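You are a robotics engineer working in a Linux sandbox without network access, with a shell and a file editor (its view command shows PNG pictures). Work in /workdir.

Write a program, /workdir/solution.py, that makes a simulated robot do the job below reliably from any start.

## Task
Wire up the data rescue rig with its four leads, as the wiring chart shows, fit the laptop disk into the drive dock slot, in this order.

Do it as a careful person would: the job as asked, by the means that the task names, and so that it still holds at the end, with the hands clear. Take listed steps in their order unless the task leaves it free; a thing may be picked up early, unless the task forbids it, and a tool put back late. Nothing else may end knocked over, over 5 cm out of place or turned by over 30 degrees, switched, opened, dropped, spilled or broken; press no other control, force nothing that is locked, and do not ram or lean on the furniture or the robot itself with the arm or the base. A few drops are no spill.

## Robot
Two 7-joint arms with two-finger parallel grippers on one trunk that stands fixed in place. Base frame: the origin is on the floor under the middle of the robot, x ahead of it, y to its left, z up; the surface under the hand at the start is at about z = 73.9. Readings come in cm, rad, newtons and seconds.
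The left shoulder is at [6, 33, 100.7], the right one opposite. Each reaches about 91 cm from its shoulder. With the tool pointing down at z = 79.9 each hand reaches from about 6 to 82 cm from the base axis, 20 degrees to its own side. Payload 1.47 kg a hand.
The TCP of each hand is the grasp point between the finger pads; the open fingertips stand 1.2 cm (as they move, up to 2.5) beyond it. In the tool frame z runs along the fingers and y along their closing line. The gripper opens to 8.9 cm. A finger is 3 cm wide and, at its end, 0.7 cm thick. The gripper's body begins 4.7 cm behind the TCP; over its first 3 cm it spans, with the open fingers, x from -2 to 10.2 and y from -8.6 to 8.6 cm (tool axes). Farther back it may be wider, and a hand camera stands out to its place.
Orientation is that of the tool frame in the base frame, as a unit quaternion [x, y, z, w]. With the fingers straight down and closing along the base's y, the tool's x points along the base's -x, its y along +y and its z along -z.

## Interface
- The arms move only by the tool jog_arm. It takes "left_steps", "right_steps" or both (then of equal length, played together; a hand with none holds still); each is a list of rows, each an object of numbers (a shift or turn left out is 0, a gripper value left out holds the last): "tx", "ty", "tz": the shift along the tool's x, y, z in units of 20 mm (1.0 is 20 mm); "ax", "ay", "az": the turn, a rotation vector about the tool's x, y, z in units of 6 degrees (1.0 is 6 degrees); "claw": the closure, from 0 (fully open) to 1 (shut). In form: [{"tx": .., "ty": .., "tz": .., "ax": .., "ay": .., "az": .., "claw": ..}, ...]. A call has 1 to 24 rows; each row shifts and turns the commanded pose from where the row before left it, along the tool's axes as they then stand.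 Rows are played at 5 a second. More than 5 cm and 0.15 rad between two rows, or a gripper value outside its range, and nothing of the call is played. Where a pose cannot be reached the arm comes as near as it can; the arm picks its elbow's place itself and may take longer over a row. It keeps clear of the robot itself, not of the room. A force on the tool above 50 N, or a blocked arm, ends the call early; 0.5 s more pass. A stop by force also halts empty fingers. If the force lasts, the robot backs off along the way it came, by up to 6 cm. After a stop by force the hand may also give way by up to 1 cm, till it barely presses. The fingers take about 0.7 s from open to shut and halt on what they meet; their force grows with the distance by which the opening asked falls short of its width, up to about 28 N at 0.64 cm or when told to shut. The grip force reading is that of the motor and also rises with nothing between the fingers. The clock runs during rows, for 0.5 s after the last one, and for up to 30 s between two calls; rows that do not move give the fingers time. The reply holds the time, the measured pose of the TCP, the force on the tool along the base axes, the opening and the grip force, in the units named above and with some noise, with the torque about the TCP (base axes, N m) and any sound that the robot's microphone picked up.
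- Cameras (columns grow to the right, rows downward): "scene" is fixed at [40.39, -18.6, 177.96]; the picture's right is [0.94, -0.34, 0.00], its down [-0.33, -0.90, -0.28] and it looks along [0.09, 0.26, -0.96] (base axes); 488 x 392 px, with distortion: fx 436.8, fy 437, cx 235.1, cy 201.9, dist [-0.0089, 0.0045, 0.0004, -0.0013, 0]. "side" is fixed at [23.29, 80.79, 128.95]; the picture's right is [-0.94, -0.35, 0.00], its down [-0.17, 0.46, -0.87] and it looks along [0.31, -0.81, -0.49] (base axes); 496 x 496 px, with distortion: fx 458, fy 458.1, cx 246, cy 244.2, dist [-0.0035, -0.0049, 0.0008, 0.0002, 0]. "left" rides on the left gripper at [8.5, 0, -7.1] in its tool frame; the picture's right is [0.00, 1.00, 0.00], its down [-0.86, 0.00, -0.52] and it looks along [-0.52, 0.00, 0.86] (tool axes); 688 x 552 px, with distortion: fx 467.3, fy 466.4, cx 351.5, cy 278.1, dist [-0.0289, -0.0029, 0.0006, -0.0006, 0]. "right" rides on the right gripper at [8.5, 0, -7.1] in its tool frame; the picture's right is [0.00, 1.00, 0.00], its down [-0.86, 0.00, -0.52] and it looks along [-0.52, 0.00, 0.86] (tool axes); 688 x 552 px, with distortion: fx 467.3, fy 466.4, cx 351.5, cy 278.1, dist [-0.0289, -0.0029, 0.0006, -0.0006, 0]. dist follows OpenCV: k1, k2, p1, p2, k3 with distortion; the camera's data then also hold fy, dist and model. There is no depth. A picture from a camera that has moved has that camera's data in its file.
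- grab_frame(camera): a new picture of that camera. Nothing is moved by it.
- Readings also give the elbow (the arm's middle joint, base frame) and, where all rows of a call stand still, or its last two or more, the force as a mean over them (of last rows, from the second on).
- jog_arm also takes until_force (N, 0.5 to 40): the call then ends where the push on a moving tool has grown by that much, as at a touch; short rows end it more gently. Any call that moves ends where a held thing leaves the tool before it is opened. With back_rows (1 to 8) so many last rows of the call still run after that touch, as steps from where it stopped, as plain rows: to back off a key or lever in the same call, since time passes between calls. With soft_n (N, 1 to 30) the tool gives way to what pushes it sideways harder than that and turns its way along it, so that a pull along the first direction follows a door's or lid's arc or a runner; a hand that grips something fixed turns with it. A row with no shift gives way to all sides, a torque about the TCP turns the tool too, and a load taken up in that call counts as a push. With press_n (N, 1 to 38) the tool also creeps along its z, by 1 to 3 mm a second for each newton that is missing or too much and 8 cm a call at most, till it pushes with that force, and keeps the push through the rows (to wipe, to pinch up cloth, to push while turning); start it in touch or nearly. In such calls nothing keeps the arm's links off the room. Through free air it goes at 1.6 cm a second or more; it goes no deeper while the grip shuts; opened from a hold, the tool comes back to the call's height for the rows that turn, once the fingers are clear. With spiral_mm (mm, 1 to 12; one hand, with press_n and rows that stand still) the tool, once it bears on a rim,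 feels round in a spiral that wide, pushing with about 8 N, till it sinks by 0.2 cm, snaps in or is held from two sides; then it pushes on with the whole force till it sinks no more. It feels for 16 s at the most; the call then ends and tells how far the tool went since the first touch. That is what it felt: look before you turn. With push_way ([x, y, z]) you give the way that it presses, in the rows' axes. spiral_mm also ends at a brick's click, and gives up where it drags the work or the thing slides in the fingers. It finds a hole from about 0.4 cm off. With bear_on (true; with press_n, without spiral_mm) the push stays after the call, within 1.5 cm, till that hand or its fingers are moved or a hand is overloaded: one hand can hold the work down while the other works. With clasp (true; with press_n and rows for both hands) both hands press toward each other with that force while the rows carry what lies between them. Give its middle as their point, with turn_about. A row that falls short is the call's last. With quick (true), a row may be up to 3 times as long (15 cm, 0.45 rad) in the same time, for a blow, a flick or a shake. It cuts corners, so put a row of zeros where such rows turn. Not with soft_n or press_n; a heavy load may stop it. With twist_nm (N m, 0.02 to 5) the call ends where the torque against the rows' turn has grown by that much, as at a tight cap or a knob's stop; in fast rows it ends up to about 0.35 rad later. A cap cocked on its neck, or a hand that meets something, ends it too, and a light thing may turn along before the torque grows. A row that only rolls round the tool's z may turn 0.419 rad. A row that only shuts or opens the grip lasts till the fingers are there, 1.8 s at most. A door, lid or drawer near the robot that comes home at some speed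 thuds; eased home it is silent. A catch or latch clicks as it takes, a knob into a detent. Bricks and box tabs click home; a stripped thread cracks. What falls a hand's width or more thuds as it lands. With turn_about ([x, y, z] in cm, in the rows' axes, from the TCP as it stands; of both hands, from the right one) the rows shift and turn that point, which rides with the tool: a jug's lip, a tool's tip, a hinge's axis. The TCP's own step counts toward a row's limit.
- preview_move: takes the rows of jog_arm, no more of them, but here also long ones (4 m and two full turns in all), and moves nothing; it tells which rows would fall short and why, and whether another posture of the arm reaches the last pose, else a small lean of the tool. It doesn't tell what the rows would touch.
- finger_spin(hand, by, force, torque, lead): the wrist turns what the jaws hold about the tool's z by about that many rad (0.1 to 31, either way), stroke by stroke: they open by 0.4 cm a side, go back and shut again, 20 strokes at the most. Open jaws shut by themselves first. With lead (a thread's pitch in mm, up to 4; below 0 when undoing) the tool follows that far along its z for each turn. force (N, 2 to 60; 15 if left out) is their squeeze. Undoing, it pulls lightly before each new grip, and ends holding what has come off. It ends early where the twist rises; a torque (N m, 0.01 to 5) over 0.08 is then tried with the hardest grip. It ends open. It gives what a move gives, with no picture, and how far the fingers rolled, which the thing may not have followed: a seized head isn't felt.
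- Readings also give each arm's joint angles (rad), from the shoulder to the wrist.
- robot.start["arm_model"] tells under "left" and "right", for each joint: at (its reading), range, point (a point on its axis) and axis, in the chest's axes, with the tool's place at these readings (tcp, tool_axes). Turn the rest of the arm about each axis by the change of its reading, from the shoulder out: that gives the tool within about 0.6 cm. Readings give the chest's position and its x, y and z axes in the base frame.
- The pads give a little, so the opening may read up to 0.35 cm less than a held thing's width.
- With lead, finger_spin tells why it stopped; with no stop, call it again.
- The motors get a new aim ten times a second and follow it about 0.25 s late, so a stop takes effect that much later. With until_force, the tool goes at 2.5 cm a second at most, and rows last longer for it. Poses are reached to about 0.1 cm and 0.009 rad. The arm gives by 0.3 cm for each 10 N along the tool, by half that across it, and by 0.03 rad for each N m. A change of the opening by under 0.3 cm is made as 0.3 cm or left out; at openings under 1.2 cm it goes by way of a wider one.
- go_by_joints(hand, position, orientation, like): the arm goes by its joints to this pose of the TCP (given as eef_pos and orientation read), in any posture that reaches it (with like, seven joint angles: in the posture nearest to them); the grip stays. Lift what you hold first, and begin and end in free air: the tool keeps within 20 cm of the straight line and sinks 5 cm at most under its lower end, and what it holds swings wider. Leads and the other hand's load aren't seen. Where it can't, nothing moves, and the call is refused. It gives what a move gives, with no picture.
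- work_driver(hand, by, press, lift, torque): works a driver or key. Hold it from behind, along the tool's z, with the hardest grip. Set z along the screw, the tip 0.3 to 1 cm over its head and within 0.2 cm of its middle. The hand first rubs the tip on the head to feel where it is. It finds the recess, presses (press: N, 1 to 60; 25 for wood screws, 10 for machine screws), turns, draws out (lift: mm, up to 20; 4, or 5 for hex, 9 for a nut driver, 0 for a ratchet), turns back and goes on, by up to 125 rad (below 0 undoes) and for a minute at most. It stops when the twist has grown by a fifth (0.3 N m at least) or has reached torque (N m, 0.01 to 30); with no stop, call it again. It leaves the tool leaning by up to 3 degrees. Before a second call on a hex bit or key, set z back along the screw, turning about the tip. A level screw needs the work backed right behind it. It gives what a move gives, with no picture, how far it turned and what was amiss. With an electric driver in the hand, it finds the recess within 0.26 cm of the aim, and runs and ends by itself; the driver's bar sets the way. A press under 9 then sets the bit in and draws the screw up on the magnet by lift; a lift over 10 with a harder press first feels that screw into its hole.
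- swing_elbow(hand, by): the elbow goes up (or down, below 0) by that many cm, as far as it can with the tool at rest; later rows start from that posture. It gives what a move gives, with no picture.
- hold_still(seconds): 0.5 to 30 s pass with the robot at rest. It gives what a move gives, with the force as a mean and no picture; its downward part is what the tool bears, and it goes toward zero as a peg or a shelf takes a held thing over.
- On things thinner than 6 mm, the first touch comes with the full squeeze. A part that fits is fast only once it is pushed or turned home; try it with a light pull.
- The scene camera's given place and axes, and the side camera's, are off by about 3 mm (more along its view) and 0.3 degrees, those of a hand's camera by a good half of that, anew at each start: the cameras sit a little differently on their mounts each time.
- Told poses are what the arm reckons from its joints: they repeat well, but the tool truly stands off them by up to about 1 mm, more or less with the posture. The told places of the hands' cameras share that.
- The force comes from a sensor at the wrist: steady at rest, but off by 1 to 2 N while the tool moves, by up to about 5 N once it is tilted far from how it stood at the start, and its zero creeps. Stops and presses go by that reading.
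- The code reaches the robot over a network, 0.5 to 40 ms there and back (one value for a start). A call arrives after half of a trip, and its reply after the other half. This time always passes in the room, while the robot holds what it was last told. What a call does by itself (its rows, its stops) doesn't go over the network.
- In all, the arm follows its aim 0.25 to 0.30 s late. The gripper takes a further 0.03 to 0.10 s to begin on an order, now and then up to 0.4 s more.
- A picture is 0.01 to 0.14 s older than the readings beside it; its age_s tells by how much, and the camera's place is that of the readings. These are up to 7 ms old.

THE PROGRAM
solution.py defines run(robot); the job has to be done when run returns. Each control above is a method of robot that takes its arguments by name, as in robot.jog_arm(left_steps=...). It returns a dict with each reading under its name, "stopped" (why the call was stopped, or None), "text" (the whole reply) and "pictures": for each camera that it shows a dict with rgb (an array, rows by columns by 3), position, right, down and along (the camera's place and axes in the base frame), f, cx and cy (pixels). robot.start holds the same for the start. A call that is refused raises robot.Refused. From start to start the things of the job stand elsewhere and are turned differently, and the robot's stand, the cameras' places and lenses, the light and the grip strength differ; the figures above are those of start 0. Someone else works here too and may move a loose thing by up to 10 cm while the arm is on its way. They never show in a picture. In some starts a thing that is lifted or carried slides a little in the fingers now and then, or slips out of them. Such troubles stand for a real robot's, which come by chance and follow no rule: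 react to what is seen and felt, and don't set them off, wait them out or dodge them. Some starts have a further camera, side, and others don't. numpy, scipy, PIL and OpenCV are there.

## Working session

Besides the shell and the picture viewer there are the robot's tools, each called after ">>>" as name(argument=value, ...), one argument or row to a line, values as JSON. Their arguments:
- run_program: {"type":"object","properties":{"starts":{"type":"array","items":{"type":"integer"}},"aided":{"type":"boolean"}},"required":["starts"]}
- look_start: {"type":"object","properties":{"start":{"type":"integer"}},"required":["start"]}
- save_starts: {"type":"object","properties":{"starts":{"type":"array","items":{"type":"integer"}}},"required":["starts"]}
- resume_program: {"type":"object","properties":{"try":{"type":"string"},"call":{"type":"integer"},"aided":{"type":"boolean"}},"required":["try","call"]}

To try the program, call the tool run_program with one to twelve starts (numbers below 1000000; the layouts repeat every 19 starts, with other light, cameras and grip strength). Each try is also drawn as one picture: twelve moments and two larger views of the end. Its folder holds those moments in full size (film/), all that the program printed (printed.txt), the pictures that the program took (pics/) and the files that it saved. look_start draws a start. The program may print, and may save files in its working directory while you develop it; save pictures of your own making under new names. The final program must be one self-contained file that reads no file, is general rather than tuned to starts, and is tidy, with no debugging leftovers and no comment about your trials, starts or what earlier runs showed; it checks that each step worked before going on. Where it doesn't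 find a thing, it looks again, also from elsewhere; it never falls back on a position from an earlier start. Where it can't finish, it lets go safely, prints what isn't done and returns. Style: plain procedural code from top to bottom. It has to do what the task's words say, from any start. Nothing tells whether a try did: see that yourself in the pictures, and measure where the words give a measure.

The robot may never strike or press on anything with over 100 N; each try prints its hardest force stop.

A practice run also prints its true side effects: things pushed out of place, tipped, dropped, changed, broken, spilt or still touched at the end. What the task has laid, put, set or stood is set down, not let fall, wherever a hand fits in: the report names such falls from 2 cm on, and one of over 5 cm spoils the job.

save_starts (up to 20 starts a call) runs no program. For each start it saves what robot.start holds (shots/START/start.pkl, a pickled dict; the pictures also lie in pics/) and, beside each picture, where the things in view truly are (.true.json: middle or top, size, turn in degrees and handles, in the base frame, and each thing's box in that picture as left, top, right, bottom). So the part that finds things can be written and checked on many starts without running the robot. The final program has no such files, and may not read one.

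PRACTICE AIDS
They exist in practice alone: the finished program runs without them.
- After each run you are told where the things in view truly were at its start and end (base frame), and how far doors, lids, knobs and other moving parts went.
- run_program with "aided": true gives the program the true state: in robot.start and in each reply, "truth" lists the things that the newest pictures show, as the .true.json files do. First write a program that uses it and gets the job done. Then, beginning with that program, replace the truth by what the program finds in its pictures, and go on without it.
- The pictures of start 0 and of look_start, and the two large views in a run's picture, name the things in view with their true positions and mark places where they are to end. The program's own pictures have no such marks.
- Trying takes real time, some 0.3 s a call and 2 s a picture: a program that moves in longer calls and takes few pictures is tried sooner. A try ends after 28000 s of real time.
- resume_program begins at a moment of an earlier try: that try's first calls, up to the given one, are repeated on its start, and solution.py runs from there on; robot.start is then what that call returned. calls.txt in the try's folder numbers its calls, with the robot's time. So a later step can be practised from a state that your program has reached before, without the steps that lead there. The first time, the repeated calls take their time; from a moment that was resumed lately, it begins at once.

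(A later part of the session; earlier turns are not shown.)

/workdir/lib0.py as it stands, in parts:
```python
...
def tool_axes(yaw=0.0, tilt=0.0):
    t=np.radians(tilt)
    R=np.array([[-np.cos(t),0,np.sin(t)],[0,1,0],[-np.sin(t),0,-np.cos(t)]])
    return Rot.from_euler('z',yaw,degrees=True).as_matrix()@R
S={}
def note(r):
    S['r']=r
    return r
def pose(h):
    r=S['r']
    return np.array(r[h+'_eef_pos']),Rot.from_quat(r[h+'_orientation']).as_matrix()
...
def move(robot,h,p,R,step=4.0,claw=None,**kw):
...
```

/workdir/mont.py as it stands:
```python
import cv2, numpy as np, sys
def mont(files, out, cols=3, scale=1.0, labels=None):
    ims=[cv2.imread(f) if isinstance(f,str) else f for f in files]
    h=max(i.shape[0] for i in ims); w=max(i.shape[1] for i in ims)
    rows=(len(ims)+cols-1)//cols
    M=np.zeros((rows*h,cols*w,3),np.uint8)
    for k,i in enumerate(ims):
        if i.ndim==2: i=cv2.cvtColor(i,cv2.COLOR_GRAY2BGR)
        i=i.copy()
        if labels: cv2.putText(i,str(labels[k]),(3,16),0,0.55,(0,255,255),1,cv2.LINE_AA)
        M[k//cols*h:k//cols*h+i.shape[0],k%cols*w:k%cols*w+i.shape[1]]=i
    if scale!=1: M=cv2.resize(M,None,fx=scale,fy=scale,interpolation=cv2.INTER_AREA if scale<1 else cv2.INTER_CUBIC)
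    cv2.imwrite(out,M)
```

>>> run_program(
  starts=[0],
)

```text
start 0: the program ran to its end; ended at 99 s after 108 calls; force stops 0; side effects: none; picture: runs/003_start0/film.png
truly, at the start (base frame, cm): red power lead middle [38.6, 25.1, 74.2]; red power plug middle [47.1, 32.0, 74.5], turned -64.0 degrees; red power plug middle [49.3, 27.5, 74.5], turned -64.0 degrees; blue data lead middle [42.6, 2.2, 74.3]; blue data plug middle [51.8, 8.0, 74.4], turned -71.0 degrees; blue data plug middle [53.5, 3.3, 74.4], turned -70.0 degrees; yellow network lead middle [46.4, -0.9, 74.2]; yellow network plug middle [57.5, -3.9, 74.6], turned -118.0 degrees; yellow network plug middle [54.2, -8.3, 74.6], turned -115.0 degrees; black video lead middle [34.6, -23.2, 74.1]; black video plug middle [46.8, -16.0, 74.4], turned -80.0 degrees; black video plug middle [48.5, -25.8, 74.4], turned -80.0 degrees; laptop disk middle [43.0, 40.7, 79.6], turned -14.0 degrees; drive dock slot top [67.4, 23.0, 78.3], turned -89.0 degrees; drive stand middle [43.0, 40.7, 75.3], turned -14.0 degrees
truly, at the end (base frame, cm): red power lead middle [38.6, 25.1, 74.2]; red power plug middle [47.1, 32.0, 74.5], turned -64.0 degrees; red power plug middle [49.3, 27.5, 74.5], turned -64.0 degrees; blue data lead middle [42.5, 3.1, 74.3]; blue data plug middle [50.9, 11.2, 74.4], turned -59.0 degrees; blue data plug middle [53.5, 3.3, 74.4], turned -70.0 degrees; yellow network lead middle [46.4, -0.9, 74.2]; yellow network plug middle [57.5, -3.9, 74.6], turned -118.0 degrees; yellow network plug middle [54.2, -8.3, 74.6], turned -115.0 degrees; black video lead middle [34.6, -23.2, 74.1]; black video plug middle [46.8, -16.0, 74.4], turned -80.0 degrees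; black video plug middle [48.5, -25.8, 74.4], turned -80.0 degrees; laptop disk middle [43.0, 40.7, 79.6], turned -14.0 degrees; drive dock slot top [67.4, 23.0, 78.3], turned -89.0 degrees; drive stand middle [43.0, 40.7, 75.3], turned -14.0 degrees; wiring chart middle [87.7, 9.0, 91.0], turned -88.0 degrees
6.01, 82.03] [-0.002, 0.996, 0.001, 0.087] [0.469, 0.361, -0.145, 2.084, -0.009, 0.534, -2.8] [19.9, -26.79, 126.3]
move right [ 52. -20.  88.] err [ 0.05  0.01 -0.01] [0.09 0.02 0.24] F [0.2, 0.1, 0.3] w 8.85 None 73.5
[52.06, -19.99, 87.99] [-0.002, 0.996, 0.001, 0.087] [0.456, 0.044, -0.166, 2.311, -0.07, 0.62, -2.803] [12.19, -30.91, 129.71]
move right [ 58. -20.  82.] err [ 0.09 -0.02 -0.07] [0.09 0.13 0.24] F [0.1, 0.2, 0.6] w 8.85 None 75.7
[58.08, -20.03, 81.92] [-0.002, 0.996, 0.001, 0.087] [0.4, 0.333, -0.148, 2.133, 0.009, 0.51, -2.89] [19.61, -28.11, 126.71]
move right [ 52. -26.  88.] err [ 0.02 -0.02 -0.09] [ 0.09 -0.1   0.24] F [0.1, 0.2, 0.6] w 8.85 None 78.1
[52.04, -25.98, 87.89] [-0.002, 0.996, 0.001, 0.087] [0.346, 0.005, -0.187, 2.363, -0.044, 0.6, -2.953] [11.27, -32.11, 130.0]
move right [ 58. -26.  82.] err [ 0.06 -0.02  0.04] [0.09 0.02 0.24] F [0.2, 0.0, 0.4] w 8.85 None 81.1
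[58.06, -26.02, 82.03] [-0.002, 0.996, 0.001, 0.087] [0.304, 0.298, -0.166, 2.182, 0.052, 0.492, -3.039] [19.19, -29.78, 127.22]
move right [ 52. -31.  88.] err [ 0.63  0.19 -0.1 ] [ 0.09 -1.02  0.24] F [0.4, 0.0, 0.4] w 8.85 stopped in row 3 (right hand): the arm was blocked; the commanded pose is now the measured one 85.0
[52.63, -30.76, 87.88] [-0.003, 0.995, 0.001, 0.095] [-1.47, 0.661, 1.606, 2.306, -0.941, 0.881, -2.435] [12.98, -50.19, 123.91]
move right [ 58. -31.  82.] err [-0.07  0.02 -0.07] [-0.22  0.24 -0.13] F [0.2, 0.1, 0.3] w 8.85 None 87.2
[57.93, -30.99, 81.95] [0.001, 0.996, -0.002, 0.085] [-1.108, 0.75, 1.237, 2.119, -1.045, 0.833, -2.402] [19.9, -49.8, 121.01]
move right [ 52. -35.  88.] err [ 4.29  3.18 -4.17] [-0.26 -0.33  0.32] F [0.2, 0.1, 0.5] w 8.85 stopped in row 3 (right hand): the arm was blocked; the commanded pose is now the measured one 89.2
[56.24, -31.83, 83.85] [-0.003, 0.996, -0.002, 0.089] [-1.234, 0.707, 1.339, 2.187, -1.012, 0.836, -2.436] [17.41, -50.1, 122.21]
move right [ 58. -35.  82.] err [-0.97  2.1   1.38] [-1.01 -0.55  1.06] F [0.1, -0.1, 0.5] w 8.85 stopped in row 2 (right hand): the arm was blocked (forearm on something outside); the commanded pose is now the measured one 92.7
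[57.03, -32.89, 83.39] [-0.01, 0.996, -0.008, 0.093] [-1.19, 0.661, 1.265, 2.169, -0.977, 0.789, -2.489] [17.8, -49.01, 122.79]
move right [ 55. -20. 105.] err [0.04 0.08 0.02] [ 0.11 -0.11  0.11] F [0.0, 0.1, -0.1] w 8.85 None 95.8
move right [ 66. -20. 105.] err [-0.01  0.07 -0.07] [-0.21  0.29 -0.01] F [0.5, 0.5, 0.4] w 8.85 None 98.8
```

```bash
cd /workdir; cut -c1-150 runs/003_start0/printed.txt | head -24; python3 -c "
from mont import *
import glob
fs=sorted(glob.glob('runs/003_start0/pics/*.png'))[4:]
g=lambda f:cv2.imread(f)[::-1,::-1] if 'side' not in f else cv2.imread(f)
a=fs[:2]+fs[-2:]
mont([g(f) for f in a],'v/a.png',2,labels=[f[-13:] for f in a])
"; ls runs/003_start0/film
```

```text
move right [48. -2. 92.] err [-0.01  0.01  0.04] [-0.11  0.   -0.23] F [0.0, -0.1, 0.6] w 1.56 None 1.8
move left [ 48.  16. 100.] err [-2.12  1.81  2.6 ] [ 7.32  7.36 20.23] F [0.0, -1.1, -1.2] w 8.88 None 4.7
move left [ 48.  24. 106.] err [-2.41 -5.53 -2.51] [20.74  9.71 19.71] F [0.0, -1.1, -0.9] w 8.88 None 5.5
move left [ 44.  24. 106.] err [-2.07 -6.91 -2.05] [20.87  9.74 19.83] F [0.1, 1.0, 0.1] w 8.88 None 8.7
move right [ 40. -25. 100.] err [ 0.07 -0.08  0.03] [ 0.11 -0.11  0.  ] F [-0.1, 0.2, 0.2] w 8.85 None 10.8
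move left [52. 37. 88.] err [-10.73   0.1    3.34] [20.61 10.02 19.84] F [-0.1, 0.9, 0.5] w 8.88 None 12.6
[41.3, 37.09, 91.39] [-0.156, 0.969, 0.193, -0.001] [1.808, -1.422, -1.138, 2.344, -1.297, 2.133, -1.792] [17.39, 59.69, 107.2]
move left [58. 37. 82.] err [-12.44   4.14   3.2 ] [20.61 10.14 19.84] F [-0.3, 0.5, 0.5] w 8.88 None 14.8
[45.53, 41.13, 85.23] [-0.156, 0.969, 0.193, -0.001] [1.77, -1.489, -1.321, 2.3, -1.527, 2.046, -1.925] [16.68, 60.52, 104.39]
move left [52. 34. 88.] err [-9.8   0.47  2.25] [20.82  9.9  19.97] F [0.0, 0.6, 0.3] w 8.88 None 17.0
[42.18, 34.46, 90.27] [-0.156, 0.969, 0.193, -0.001] [1.897, -1.415, -1.183, 2.316, -1.307, 2.114, -1.731] [19.8, 58.61, 107.2]
move left [58. 34. 82.] err [-11.55   4.54   2.05] [20.71 10.14 19.97] F [-0.3, 0.4, 0.2] w 8.88 None 19.2
[46.43, 38.5, 84.09] [-0.156, 0.969, 0.193, -0.001] [1.854, -1.48, -1.36, 2.271, -1.529, 2.028, -1.868] [19.0, 59.51, 104.5]
move left [52. 28. 88.] err [-8.01  1.2   0.07] [20.82  9.9  19.97] F [-0.2, 0.6, 0.5] w 8.88 None 21.4
[44.0, 29.18, 87.99] [-0.156, 0.969, 0.193, -0.001] [2.08, -1.41, -1.274, 2.238, -1.339, 2.08, -1.628] [24.39, 55.61, 106.88]
move left [58. 28. 82.] err [-9.78  5.26 -0.16] [20.72 10.14 19.85] F [-0.1, 0.6, 0.5] w 8.88 None 23.6
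[48.2, 33.23, 81.89] [-0.156, 0.969, 0.193, -0.001] [2.028, -1.473, -1.431, 2.19, -1.539, 1.993, -1.766] [23.5, 56.8, 104.31]
move left [52. 23. 88.] err [-6.45  1.76 -1.82] [20.82  9.9  19.97] F [-0.1, 0.5, 0.4] w 8.88 None 25.8
[45.54, 24.77, 86.14] [-0.155, 0.969, 0.193, -0.001] [2.236, -1.415, -1.344, 2.149, -1.37, 2.056, -1.566] [27.8, 52.49, 106.4]
move left [58. 23. 82.] err [-8.25  5.87 -2.  ] [20.84 10.14 19.86] F [0.0, 0.4, 0.6] w 8.88 None 28.0
[49.73, 28.86, 80.0] [-0.156, 0.969, 0.193, -0.002] [2.178, -1.477, -1.489, 2.103, -1.553, 1.967, -1.702] [26.89, 53.89, 103.89]
move left [52. 17. 88.] err [-4.77  2.49 -4.02] [20.71 10.02 19.96] F [-0.2, 0.7, 0.6] w 8.88 None 30.2
[47.21, 19.52, 83.96] [-0.156, 0.969, 0.193, -0.002] [2.421, -1.431, -1.417, 2.023, -1.412, 2.032, -1.513] [31.1, 48.2, 105.61]
move left [58. 17. 82.] err [-6.47  6.62 -4.32] [20.72 10.14 19.85] F [-0.1, 0.5, 0.4] w 8.88 None 32.4
00_0s.png
01_11s.png
02_17s.png
03_28s.png
04_39s.png
05_44s.png
06_56s.png
07_63s.png
08_74s.png
09_85s.png
10_90s.png
11_99s.png
```

View /workdir/v/a.png

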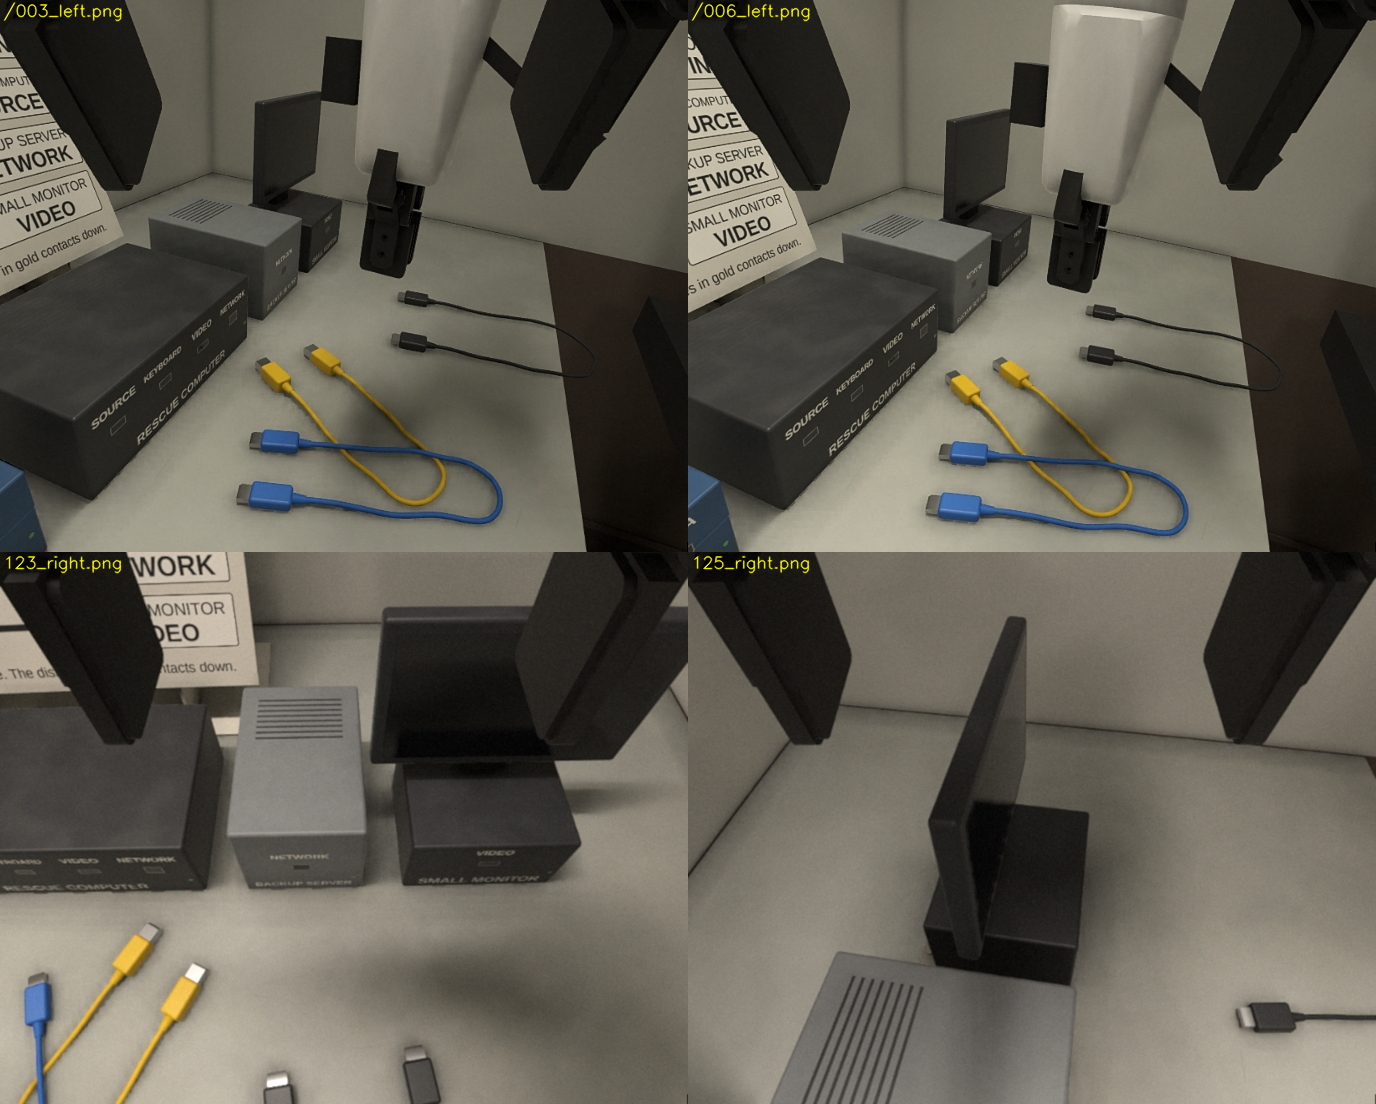

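View /workdir/runs/003_start0/film.png

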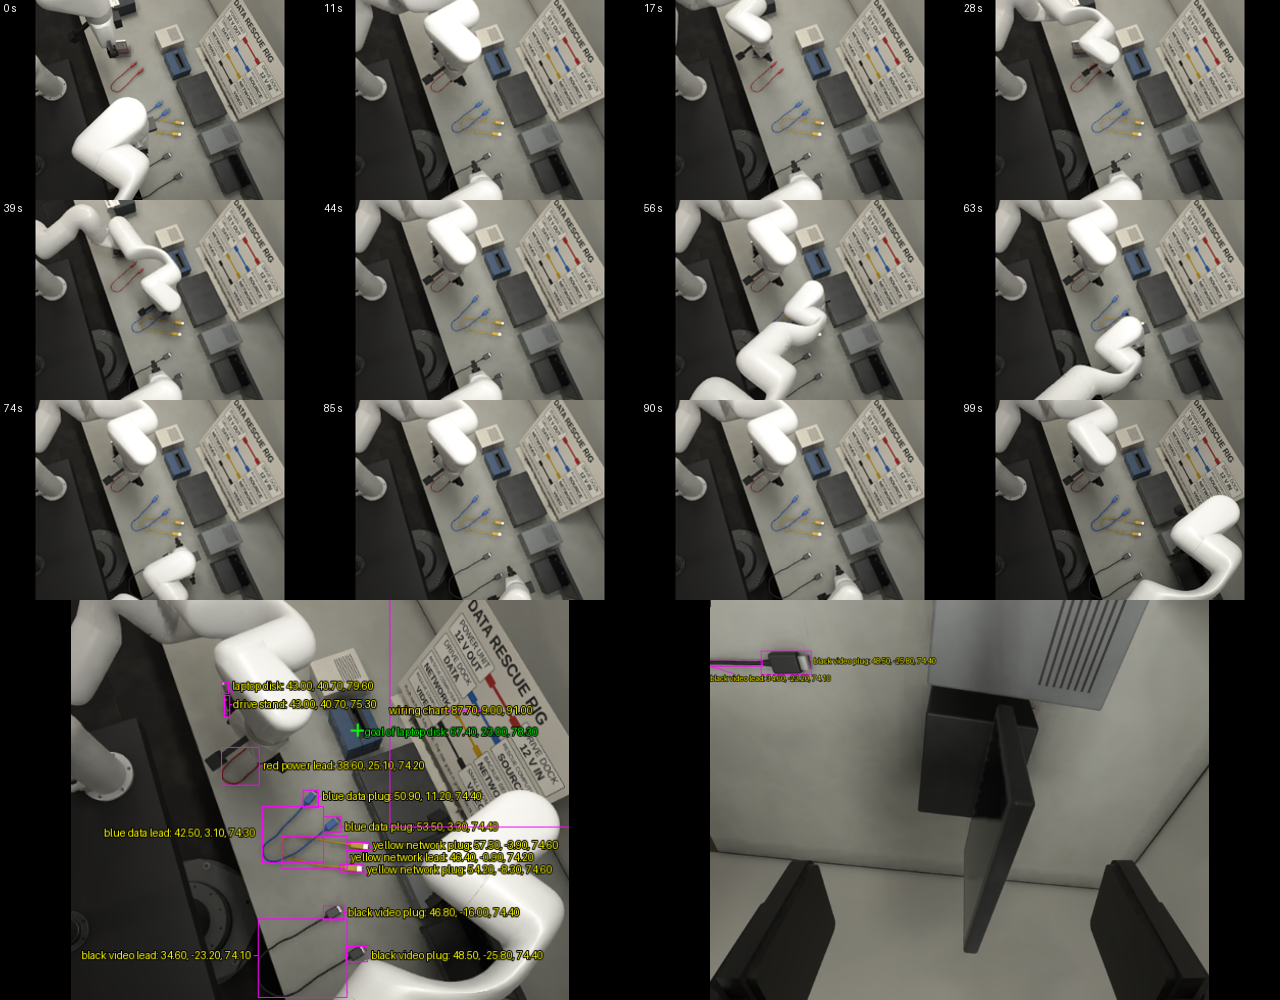

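```bash
cd /workdir; cat > dev.py <<'E'
import numpy as np, cv2, json, glob, pickle
from mont import mont
def load(f):
    d=json.load(open(f[:-4]+'.json'))
    d={k:(np.array(v) if isinstance(v,list) else v) for k,v in d.items()}
    d['rgb']=cv2.imread(f)[:,:,::-1].copy(); d['file']=f
    return d
def pics(run,cam=''):
    return [load(f) for f in sorted(glob.glob(f'runs/{run}*/pics/*{cam}.png'),key=lambda f:int(f.split('/')[-1].split('_')[0]))]
def project(c,P):
    d=np.asarray(P,float)-c['position']
    z=d@c['along']; x=d@c['right']/z; y=d@c['down']/z
    k1,k2,p1,p2,k3=c['dist']; r=x*x+y*y
    g=1+r*(k1+r*(k2+r*k3))
    return np.stack([c['f']*(x*g+2*p1*x*y+p2*(r+2*x*x))+c['cx'],c['fy']*(y*g+p1*(r+2*y*y)+2*p2*x*y)+c['cy']],-1)
def ortho(c,o,u,v,us,vs):
    P=o+us[None,:,None]*u+vs[:,None,None]*v
    m=project(c,P).astype(np.float32)
    return cv2.remap(c['rgb'],m[...,0],m[...,1],cv2.INTER_CUBIC)
def truth(i):
    T={}
    for f in glob.glob(f'shots/{i}/pics/*.true.json'):
        for t in json.load(open(f))['things']:
            T[(t['name'],tuple(t.get('centre',t.get('top'))))]=t
    return list(T.values())
def up(c): return np.ascontiguousarray(c['rgb'][::-1,::-1,::-1])
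E
python3 - <<'E'
from dev import *
# the computer's front in all layouts, to compare port order
ims=[]
for i in range(19):
    T=truth(i); s=[t for t in T if 'slot' in t['name']][0]; z=[t for t in T if 'stand' in t['name']][0]['foot_top_z'][0]
    a=np.radians(s['yaw']+90); n=np.array([np.cos(a),np.sin(a),0]); u=np.array([n[1],-n[0],0])
    o=np.array([*s['top'][:2],z])-4.4*n
    print(i,z,round(s['top'][2]-z,1),end='; ')
    L=load(f'shots/{i}/pics/000_left.png');R=load(f'shots/{i}/pics/000_right.png')
    ims.append(np.hstack([ortho(L,o,u,np.array([0,0,1.]),np.arange(-18,7,.08),np.arange(8,-1,-.08)),ortho(R,o,u,np.array([0,0,1.]),np.arange(7,58,.08),np.arange(8,-1,-.08))])[:,:,::-1])
mont(ims,'v/a.png',2,labels=range(19))
E
```

```text
0 73.9 4.4; 1 73.8 4.4; 2 74.0 4.4; 3 74.0 4.4; 4 74.7 4.4; 5 74.6 4.4; 6 74.8 4.4; 7 74.2 4.4; 8 73.5 4.5; 9 74.4 4.4; 10 73.9 4.4; 11 74.1 4.4; 12 74.0 4.4; Traceback (most recent call last):
  File "<stdin>", line 5, in <module>
IndexError: list index out of range
```

View /workdir/v/a.png

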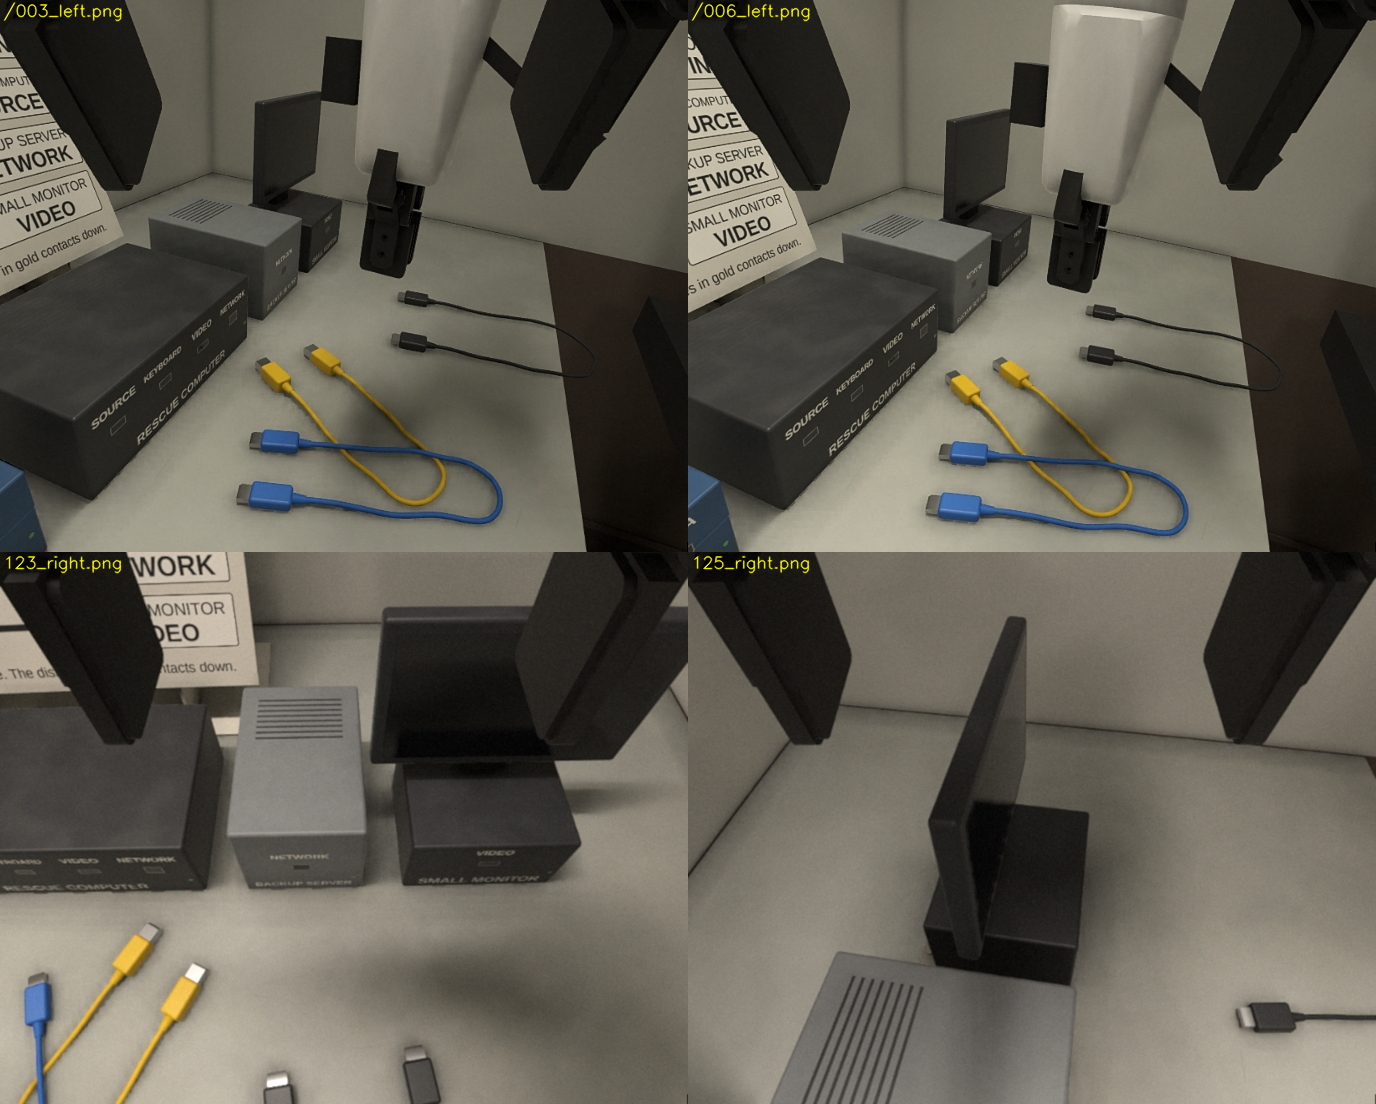

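```bash
cd /workdir; python3 - <<'E'
from dev import *
ims=[]
for i in range(19):
    T=truth(i); s=[t for t in T if 'slot' in t['name']][0]; z=s['top'][2]-4.4
    a=np.radians(s['yaw']+90); n=np.array([np.cos(a),np.sin(a),0]); u=np.array([n[1],-n[0],0])
    o=np.array([*s['top'][:2],z])-4.4*n
    L=load(f'shots/{i}/pics/000_left.png');R=load(f'shots/{i}/pics/000_right.png')
    ims.append(np.hstack([ortho(L,o,u,np.array([0,0,1.]),np.arange(-18,7,.08),np.arange(8,-1,-.08)),ortho(R,o,u,np.array([0,0,1.]),np.arange(7,58,.08),np.arange(8,-1,-.08))])[:,:,::-1])
mont(ims,'v/a.png',2,labels=range(19))
E
```

```text
(no output)
```

View /workdir/v/a.png

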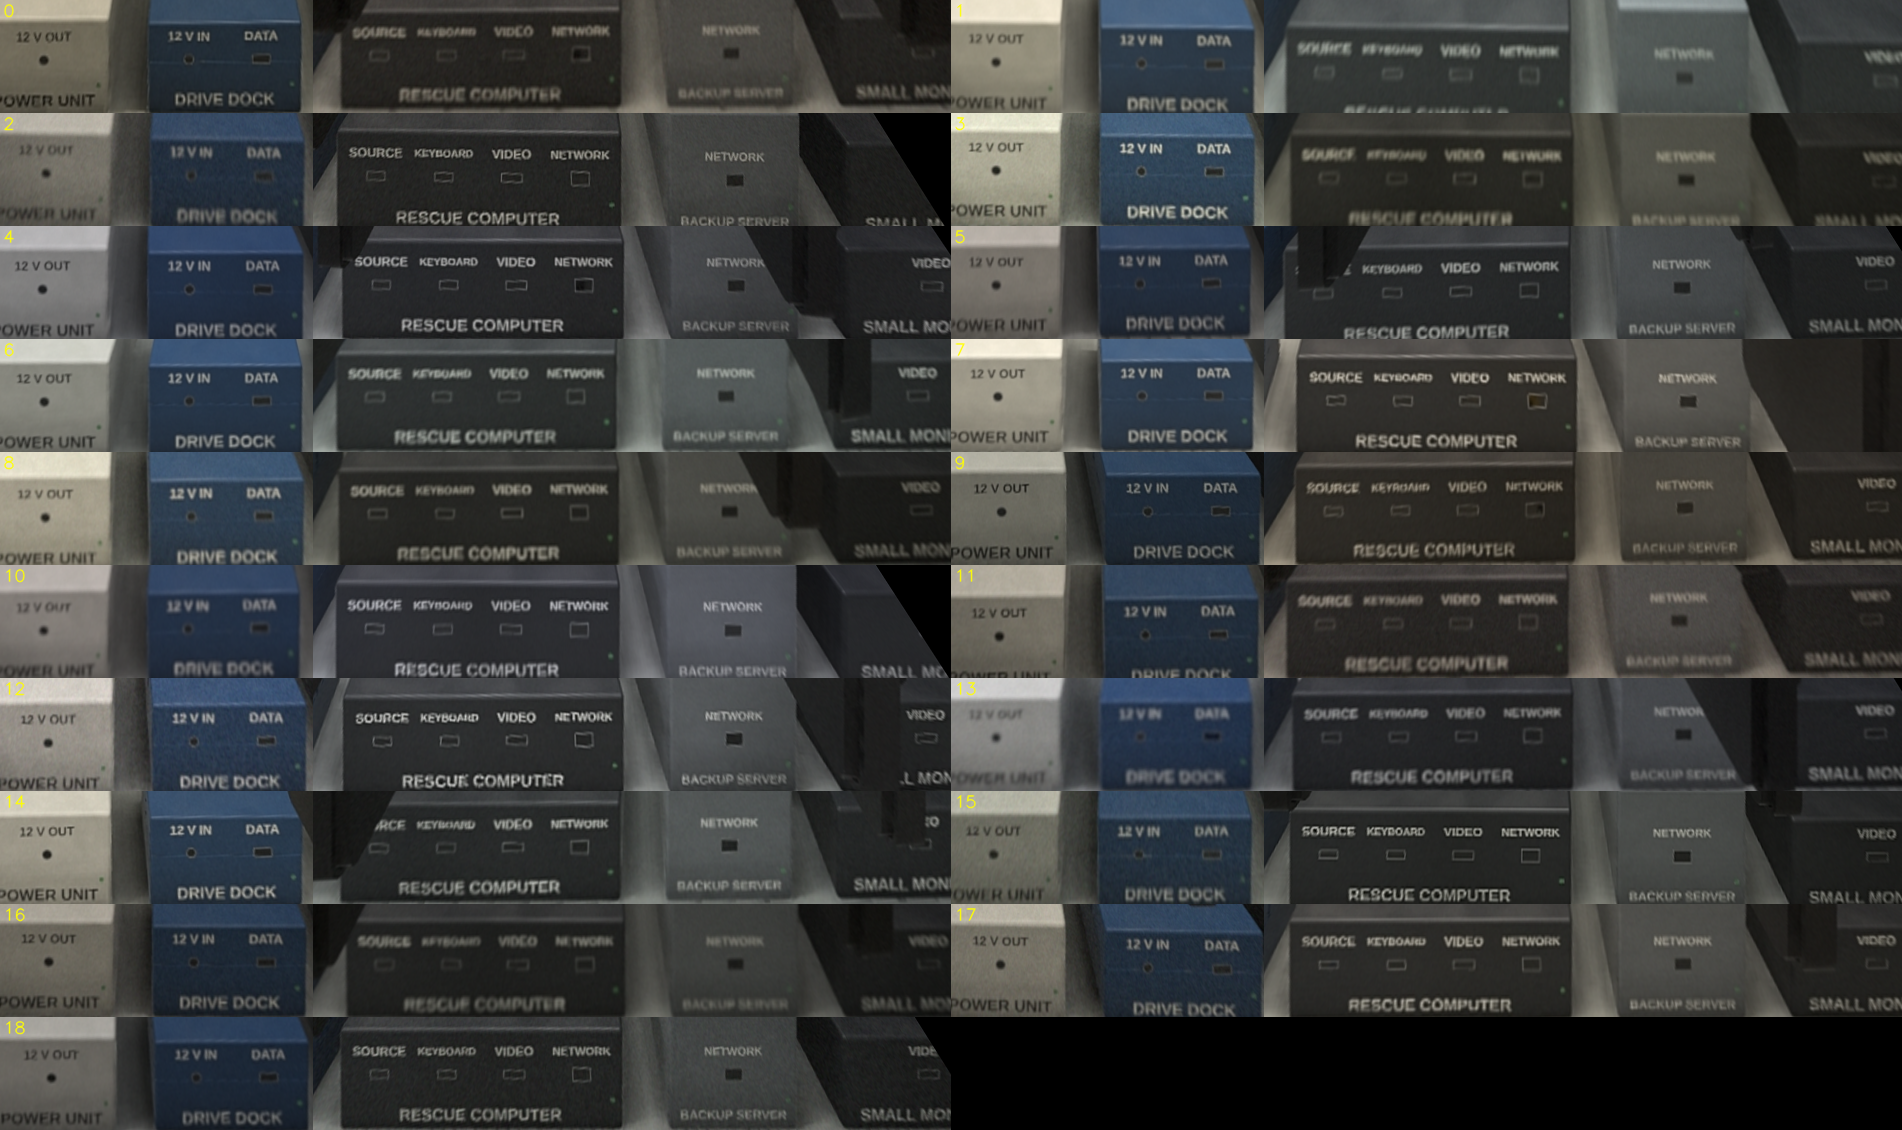

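```bash
cd /workdir; cat > kin.py <<'E'
import numpy as np, cv2
from scipy.spatial.transform import Rotation as Rot
def rot(v): return cv2.Rodrigues(np.asarray(v,float))[0]
def rotvec(R): return Rot.from_matrix(R).as_rotvec()
def arm_of(start,h):
    m=start['arm_model'][h]; c=np.array(start['chest position']); A=np.array(start['chest axes']).T
    return dict(at=np.array(m['at']),lo=np.array(m['range'])[:,0],hi=np.array(m['range'])[:,1],point=np.array(m['point'])@A.T+c,
      axis=np.array([a/np.linalg.norm(a) for a in np.array(m['axis'])@A.T]),tcp=A@m['tcp']+c,R=Rot.from_matrix(A@np.array(m['tool_axes']).T).as_matrix())
def fk(arm,q):
    R=np.eye(3); t=np.zeros(3); P=[];A=[]
    for p,a,d in zip(arm['point'],arm['axis'],q-arm['at']):
        P.append(R@p+t);A.append(R@a)
        Q=rot(a*d); t=t+R@(p-Q@p); R=R@Q
    return R@arm['tcp']+t,R@arm['R'],np.array(P),np.array(A)
def swivel(P):
    n=P[4]-P[0]; n/=np.linalg.norm(n)
    l=np.cross([0,0,1],n); l/=np.linalg.norm(l); u=np.cross(n,l); e=P[3]-P[0]
    return np.arctan2(e@l,e@u)   # positive: elbow to the left
def ik(arm,p,R,sw,q):
    q=q.copy()
    for it in range(60):
        t,Q,P,A=fk(arm,q); s=swivel(P)
        e=np.r_[(p-t)/30,rotvec(R@Q.T),sw-s]
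        if np.abs(e).max()<1e-4: return q
        J=np.zeros((7,7)); J[:3]=np.cross(A,t-P).T/30; J[3:6]=A.T
        for j in range(4):
            P2=P.copy(); P2[j:]+=1e-4*np.cross(A[j],P[j:]-P[j]); J[6,j]=(swivel(P2)-s)/1e-4
        d=J.T@np.linalg.solve(J@J.T+1e-5*np.eye(7),e)
        q+=d*min(1,0.4/np.abs(d).max())
    return None
E
python3 - <<'E'
from kin import *; from lib0 import tool_axes; import pickle
np.set_printoptions(precision=2,suppress=True,linewidth=160)
d=pickle.load(open('shots/0/start.pkl','rb'))
a=arm_of(d,'right')
print(fk(a,np.array([0.304, 0.298, -0.166, 2.182, 0.052, 0.492, -3.039]))[0],[58.06, -26.02, 82.03])
t,R,P,A=fk(a,np.array([-1.19, 0.661, 1.265, 2.169, -0.977, 0.789, -2.489]));print(t,P[3],P[4],np.degrees(swivel(P)))
for i in range(20):
    d=pickle.load(open(f'shots/{i}/start.pkl','rb')); print(i,np.array(d['left_joint angles']),np.array(d['right_joint angles']),d['arm_model']['left']['point'][0],d['arm_model']['left']['axis'][0])
for tilt in (0,10):
  for x in (38,48,58,68):
    q=a['at'].copy(); out=[]
    for sw in (0,-10,-20,-30,-45,-60):
        q2=ik(a,np.array([x,-33,77.]),tool_axes(0,tilt),np.radians(sw),q)
        if q2 is None: out.append('--'); continue
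        q=q2; P=fk(a,q)[2]
        out.append(f'{sw}: j7+pi {np.degrees(q[6]+np.pi):.0f} ey {P[3][1]+33:.0f} j2 {q[1]:.2f} j6 {q[5]:.2f}')
    print(tilt,x,' | '.join(out))
E
```

```text
[ 58.04 -26.05  82.07] [58.06, -26.02, 82.03]
[ 57.03 -32.93  83.41] [ 17.78 -48.99 122.86] [ 46.65 -37.29 106.65] -36.249641713071775
0 [ 0.52 -0.46 -0.2   2.06 -0.09  1.53 -2.8 ] [ 0.75 -0.23 -0.08  1.89 -0.02  1.48 -2.46] [6.0, 33.0, 0.0] [0.0, 0.0, -1.0]
1 [ 0.84 -0.28 -0.18  2.04 -0.05  1.38 -2.46] [ 1.44 -0.75 -0.81  1.97 -0.53  1.72 -2.44] [6.0, 33.0, 0.0] [0.0, 0.0, -1.0]
2 [ 0.52 -0.1   0.    1.91  0.    1.34 -2.62] [ 1.15 -0.43 -0.67  2.19 -0.27  1.31 -2.54] [6.0, 33.0, 0.0] [0.0, 0.0, -1.0]
3 [ 1.25 -0.5  -0.74  2.2  -0.34  1.33 -2.49] [ 1.01 -0.38 -0.34  1.99 -0.12  1.51 -2.44] [6.0, 33.0, 0.0] [0.0, 0.0, -1.0]
4 [ 1.51 -0.35 -0.94  2.09 -0.29  1.28 -2.44] [ 1.15 -0.26 -0.64  2.08 -0.16  1.28 -2.56] [6.0, 33.0, 0.0] [0.0, 0.0, -1.0]
5 [ 1.28 -0.38 -0.72  2.   -0.25  1.44 -2.52] [ 1.14 -0.48 -0.68  2.24 -0.3   1.3  -2.54] [6.0, 33.0, 0.0] [0.0, 0.0, -1.0]
6 [ 1.68 -0.67 -1.    2.13 -0.56  1.45 -2.26] [ 0.99 -0.43 -0.34  2.11 -0.14  1.44 -2.44] [6.0, 33.0, 0.0] [0.0, 0.0, -1.0]
7 [ 0.84 -0.21 -0.36  2.11 -0.08  1.22 -2.63] [ 1.01 -0.37 -0.34  1.97 -0.12  1.52 -2.44] [6.0, 33.0, 0.0] [0.0, 0.0, -1.0]
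8 [ 1.59 -0.76 -0.89  2.11 -0.56  1.56 -2.28] [ 0.92 -0.31 -0.25  2.06 -0.08  1.39 -2.45] [6.0, 33.0, 0.0] [0.0, 0.0, -1.0]
9 [ 1.04 -0.58 -0.81  2.23 -0.42  1.36 -2.73] [ 0.96 -0.35 -0.3   2.01 -0.1   1.47 -2.44] [6.0, 33.0, 0.0] [0.0, 0.0, -1.0]
10 [ 1.21 -0.69 -0.49  2.11 -0.3   1.65 -2.34] [ 0.46 -0.05  0.09  1.9   0.01  1.3  -2.59] [6.0, 33.0, 0.0] [0.0, 0.0, -1.0]
11 [ 0.73 -0.45 -0.35  2.07 -0.15  1.5  -2.72] [ 0.72 -0.13 -0.2   1.93 -0.03  1.35 -2.62] [6.0, 33.0, 0.0] [0.0, 0.0, -1.0]
12 [ 0.74 -0.44 -0.35  2.15 -0.15  1.42 -2.7 ] [ 0.79 -0.24 -0.12  1.93 -0.03  1.45 -2.46] [6.0, 33.0, 0.0] [0.0, 0.0, -1.0]
13 [ 1.15 -0.64 -0.46  2.09 -0.27  1.64 -2.39] [ 0.84 -0.28 -0.18  2.04 -0.05  1.38 -2.46] [6.0, 33.0, 0.0] [0.0, 0.0, -1.0]
14 [ 1.23 -0.54 -0.71  2.14 -0.34  1.43 -2.5 ] [ 1.59 -0.67 -0.87  2.   -0.5   1.61 -2.32] [6.0, 33.0, 0.0] [0.0, 0.0, -1.0]
15 [ 0.68 -0.38 -0.38  2.02 -0.14  1.48 -2.8 ] [ 0.74 -0.24 -0.07  1.98 -0.02  1.4  -2.47] [6.0, 33.0, 0.0] [0.0, 0.0, -1.0]
16 [ 1.22 -0.6  -0.72  2.22 -0.39  1.42 -2.49] [ 0.99 -0.37 -0.33  2.06 -0.12  1.44 -2.44] [6.0, 33.0, 0.0] [0.0, 0.0, -1.0]
17 [ 0.81 -0.21 -0.55  2.09 -0.12  1.23 -2.84] [ 1.07 -0.52 -0.41  2.1  -0.2   1.52 -2.42] [6.0, 33.0, 0.0] [0.0, 0.0, -1.0]
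18 [ 1.23 -0.56 -0.69  2.07 -0.34  1.53 -2.5 ] [ 1.15 -0.27 -0.63  2.04 -0.16  1.33 -2.56] [6.0, 33.0, 0.0] [0.0, 0.0, -1.0]
19 [ 1.16 -0.59 -0.66  2.17 -0.35  1.46 -2.52] [ 0.5   0.08  0.14  1.54 -0.01  1.53 -2.5 ] [6.0, 33.0, 0.0] [0.0, 0.0, -1.0]
0 38 0: j7+pi 0 ey -0 j2 -0.04 j6 0.40 | -10: j7+pi 17 ey -5 j2 -0.18 j6 0.44 | -20: j7+pi 30 ey -11 j2 -0.35 j6 0.53 | -30: j7+pi 39 ey -15 j2 -0.52 j6 0.66 | -45: j7+pi 47 ey -21 j2 -0.79 j6 0.87 | -60: j7+pi 51 ey -26 j2 -1.05 j6 1.11
0 48 0: j7+pi 0 ey -0 j2 0.22 j6 0.49 | -10: j7+pi 15 ey -5 j2 0.28 j6 0.52 | -20: j7+pi 27 ey -10 j2 0.42 j6 0.61 | -30: j7+pi 35 ey -15 j2 0.58 j6 0.72 | -45: j7+pi 43 ey -20 j2 0.82 j6 0.92 | -60: j7+pi 48 ey -25 j2 1.07 j6 1.13
0 58 0: j7+pi 0 ey -0 j2 0.46 j6 0.64 | -10: j7+pi 11 ey -5 j2 0.50 j6 0.66 | -20: j7+pi 21 ey -9 j2 0.58 j6 0.73 | -30: j7+pi 29 ey -13 j2 0.70 j6 0.82 | -45: j7+pi 37 ey -18 j2 0.90 j6 0.99 | -60: j7+pi 42 ey -21 j2 1.12 j6 1.18
0 68 0: j7+pi 0 ey -0 j2 0.74 j6 0.84 | -10: j7+pi 8 ey -3 j2 0.76 j6 0.86 | -20: j7+pi 15 ey -7 j2 0.81 j6 0.90 | -30: j7+pi 21 ey -10 j2 0.89 j6 0.97 | -45: j7+pi 28 ey -13 j2 1.04 j6 1.10 | -60: j7+pi 32 ey -16 j2 1.20 j6 1.25
10 38 0: j7+pi 0 ey -0 j2 -0.09 j6 0.13 | -10: j7+pi 31 ey -6 j2 -0.18 j6 0.20 | -20: j7+pi 45 ey -11 j2 -0.35 j6 0.34 | -30: j7+pi 51 ey -15 j2 -0.52 j6 0.49 | -45: j7+pi 55 ey -21 j2 -0.79 j6 0.74 | -60: j7+pi 56 ey -26 j2 -1.05 j6 0.98
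10 48 0: j7+pi 0 ey -0 j2 0.17 j6 0.22 | -10: j7+pi 25 ey -6 j2 0.25 j6 0.27 | -20: j7+pi 39 ey -11 j2 0.40 j6 0.40 | -30: j7+pi 47 ey -16 j2 0.56 j6 0.54 | -45: j7+pi 52 ey -21 j2 0.81 j6 0.76 | -60: j7+pi 55 ey -25 j2 1.06 j6 1.00
10 58 0: j7+pi 0 ey -0 j2 0.40 j6 0.36 | -10: j7+pi 18 ey -5 j2 0.44 j6 0.39 | -20: j7+pi 31 ey -10 j2 0.54 j6 0.49 | -30: j7+pi 39 ey -14 j2 0.67 j6 0.61 | -45: j7+pi 45 ey -19 j2 0.88 j6 0.81 | -60: j7+pi 48 ey -23 j2 1.11 j6 1.02
10 68 0: j7+pi 0 ey -0 j2 0.65 j6 0.54 | -10: j7+pi 12 ey -4 j2 0.68 j6 0.56 | -20: j7+pi 21 ey -8 j2 0.74 j6 0.63 | -30: j7+pi 29 ey -11 j2 0.83 j6 0.72 | -45: j7+pi 36 ey -16 j2 1.00 j6 0.88 | -60: j7+pi 39 ey -19 j2 1.18 j6 1.06
```

```bash
cd /workdir; cat lib0.py kin.py > lib1.py; cat >> lib1.py <<'E'
np.set_printoptions(precision=2,suppress=True,linewidth=160)
def gbj(robot,h,p,R,sw=0,branch=-1):
    a=arm_of(robot.start,h) if 'arm_model' in robot.start else S['arm'+h]
    p=np.array(p,float)
    sg=-1 if h=='left' else 1
    q=np.array(S['r'][h+'_joint angles'])
    az=np.arctan2(*(p-a['point'][0])[1::-1])
    q=ik(a,p,R,np.radians(sw),np.array([sg*az,0.4,0,2.1,0,0.7,-3.0]))
    q[6]=(q[6]+np.pi)%(2*np.pi)-np.pi
    t=S['r']['clock']
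    try:
        r=note(robot.go_by_joints(hand=h,position=p.tolist(),orientation=Rot.from_matrix(R).as_quat().tolist(),like=q.tolist()))
    except robot.Refused as e:
        print('refused',e,q); return
    pp,Q=pose(h); S[h]=(p,R)
    print('gbj',h,p,'err',pp-p,np.degrees(Rot.from_matrix(Q@R.T).as_rotvec()),'q',q,'dq',np.array(r[h+'_joint angles'])-q,r['stopped'],round(r['clock']-t,1))
    return r
E
cat lib1.py > solution.py; cat >> solution.py <<'E'
def run(robot):
    note(robot.start)
    g=lambda c:robot.grab_frame(camera=c)
    R=tool_axes(0,0)
    r=gbj(robot,'right',[40,-25,100],R)
    print([l for l in r['text'].split('\n') if not l.startswith(('left_','right_','chest'))])
    gbj(robot,'left',[50,30,95],R,30)
    for y,sw in ((36,30),(32,25),(25,10),(21,10),(12,0),(7,0)):
        for x,z in ((52,88),(58,81)):
            gbj(robot,'left',[x,y,z],R,sw); g('left')
    p=np.array([58,7,81.])
    for d in ([0,0,0],[0,.02,0],[0,.02,0],[0,.05,0],[0,-.05,0],[0,-.05,0],[0,0,.03],[0,0,.03],[0,0,.03],[0,0,-.03],[0,0,-.03],[0,0,-.1],[.05,0,0],[.5,0,0],[-.5,0,0],[.5,0,0],[0,1,0],[0,-1,0],[0,0,1],[0,0,-1]):
        p=p+d; print(d,end=' '); move(robot,'left',p,R)
    gbj(robot,'left',[42,30,100],R,30)
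    for y,sw in ((7,0),(2,0),(-4,0),(-12,0),(-17,0),(-27,30),(-32,20)):
        for x,z in ((52,88),(58,81)):
            r=gbj(robot,'right',[x,y,z],R,sw); g('right')
            if y==-27: print([l for l in r['text'].split('\n') if not l.startswith(('left_','right_','chest'))])
    for p in ([58,-32,78],[50,-32,85],[45,-32,85],[45,-32,78],[58,-32,81]):
        r=move(robot,'right',p,R); print(r['right_joint angles'],np.degrees(swivel(fk(arm_of(robot.start,'right'),np.array(r['right_joint angles']))[2])))
E
```

```text
(no output)
```

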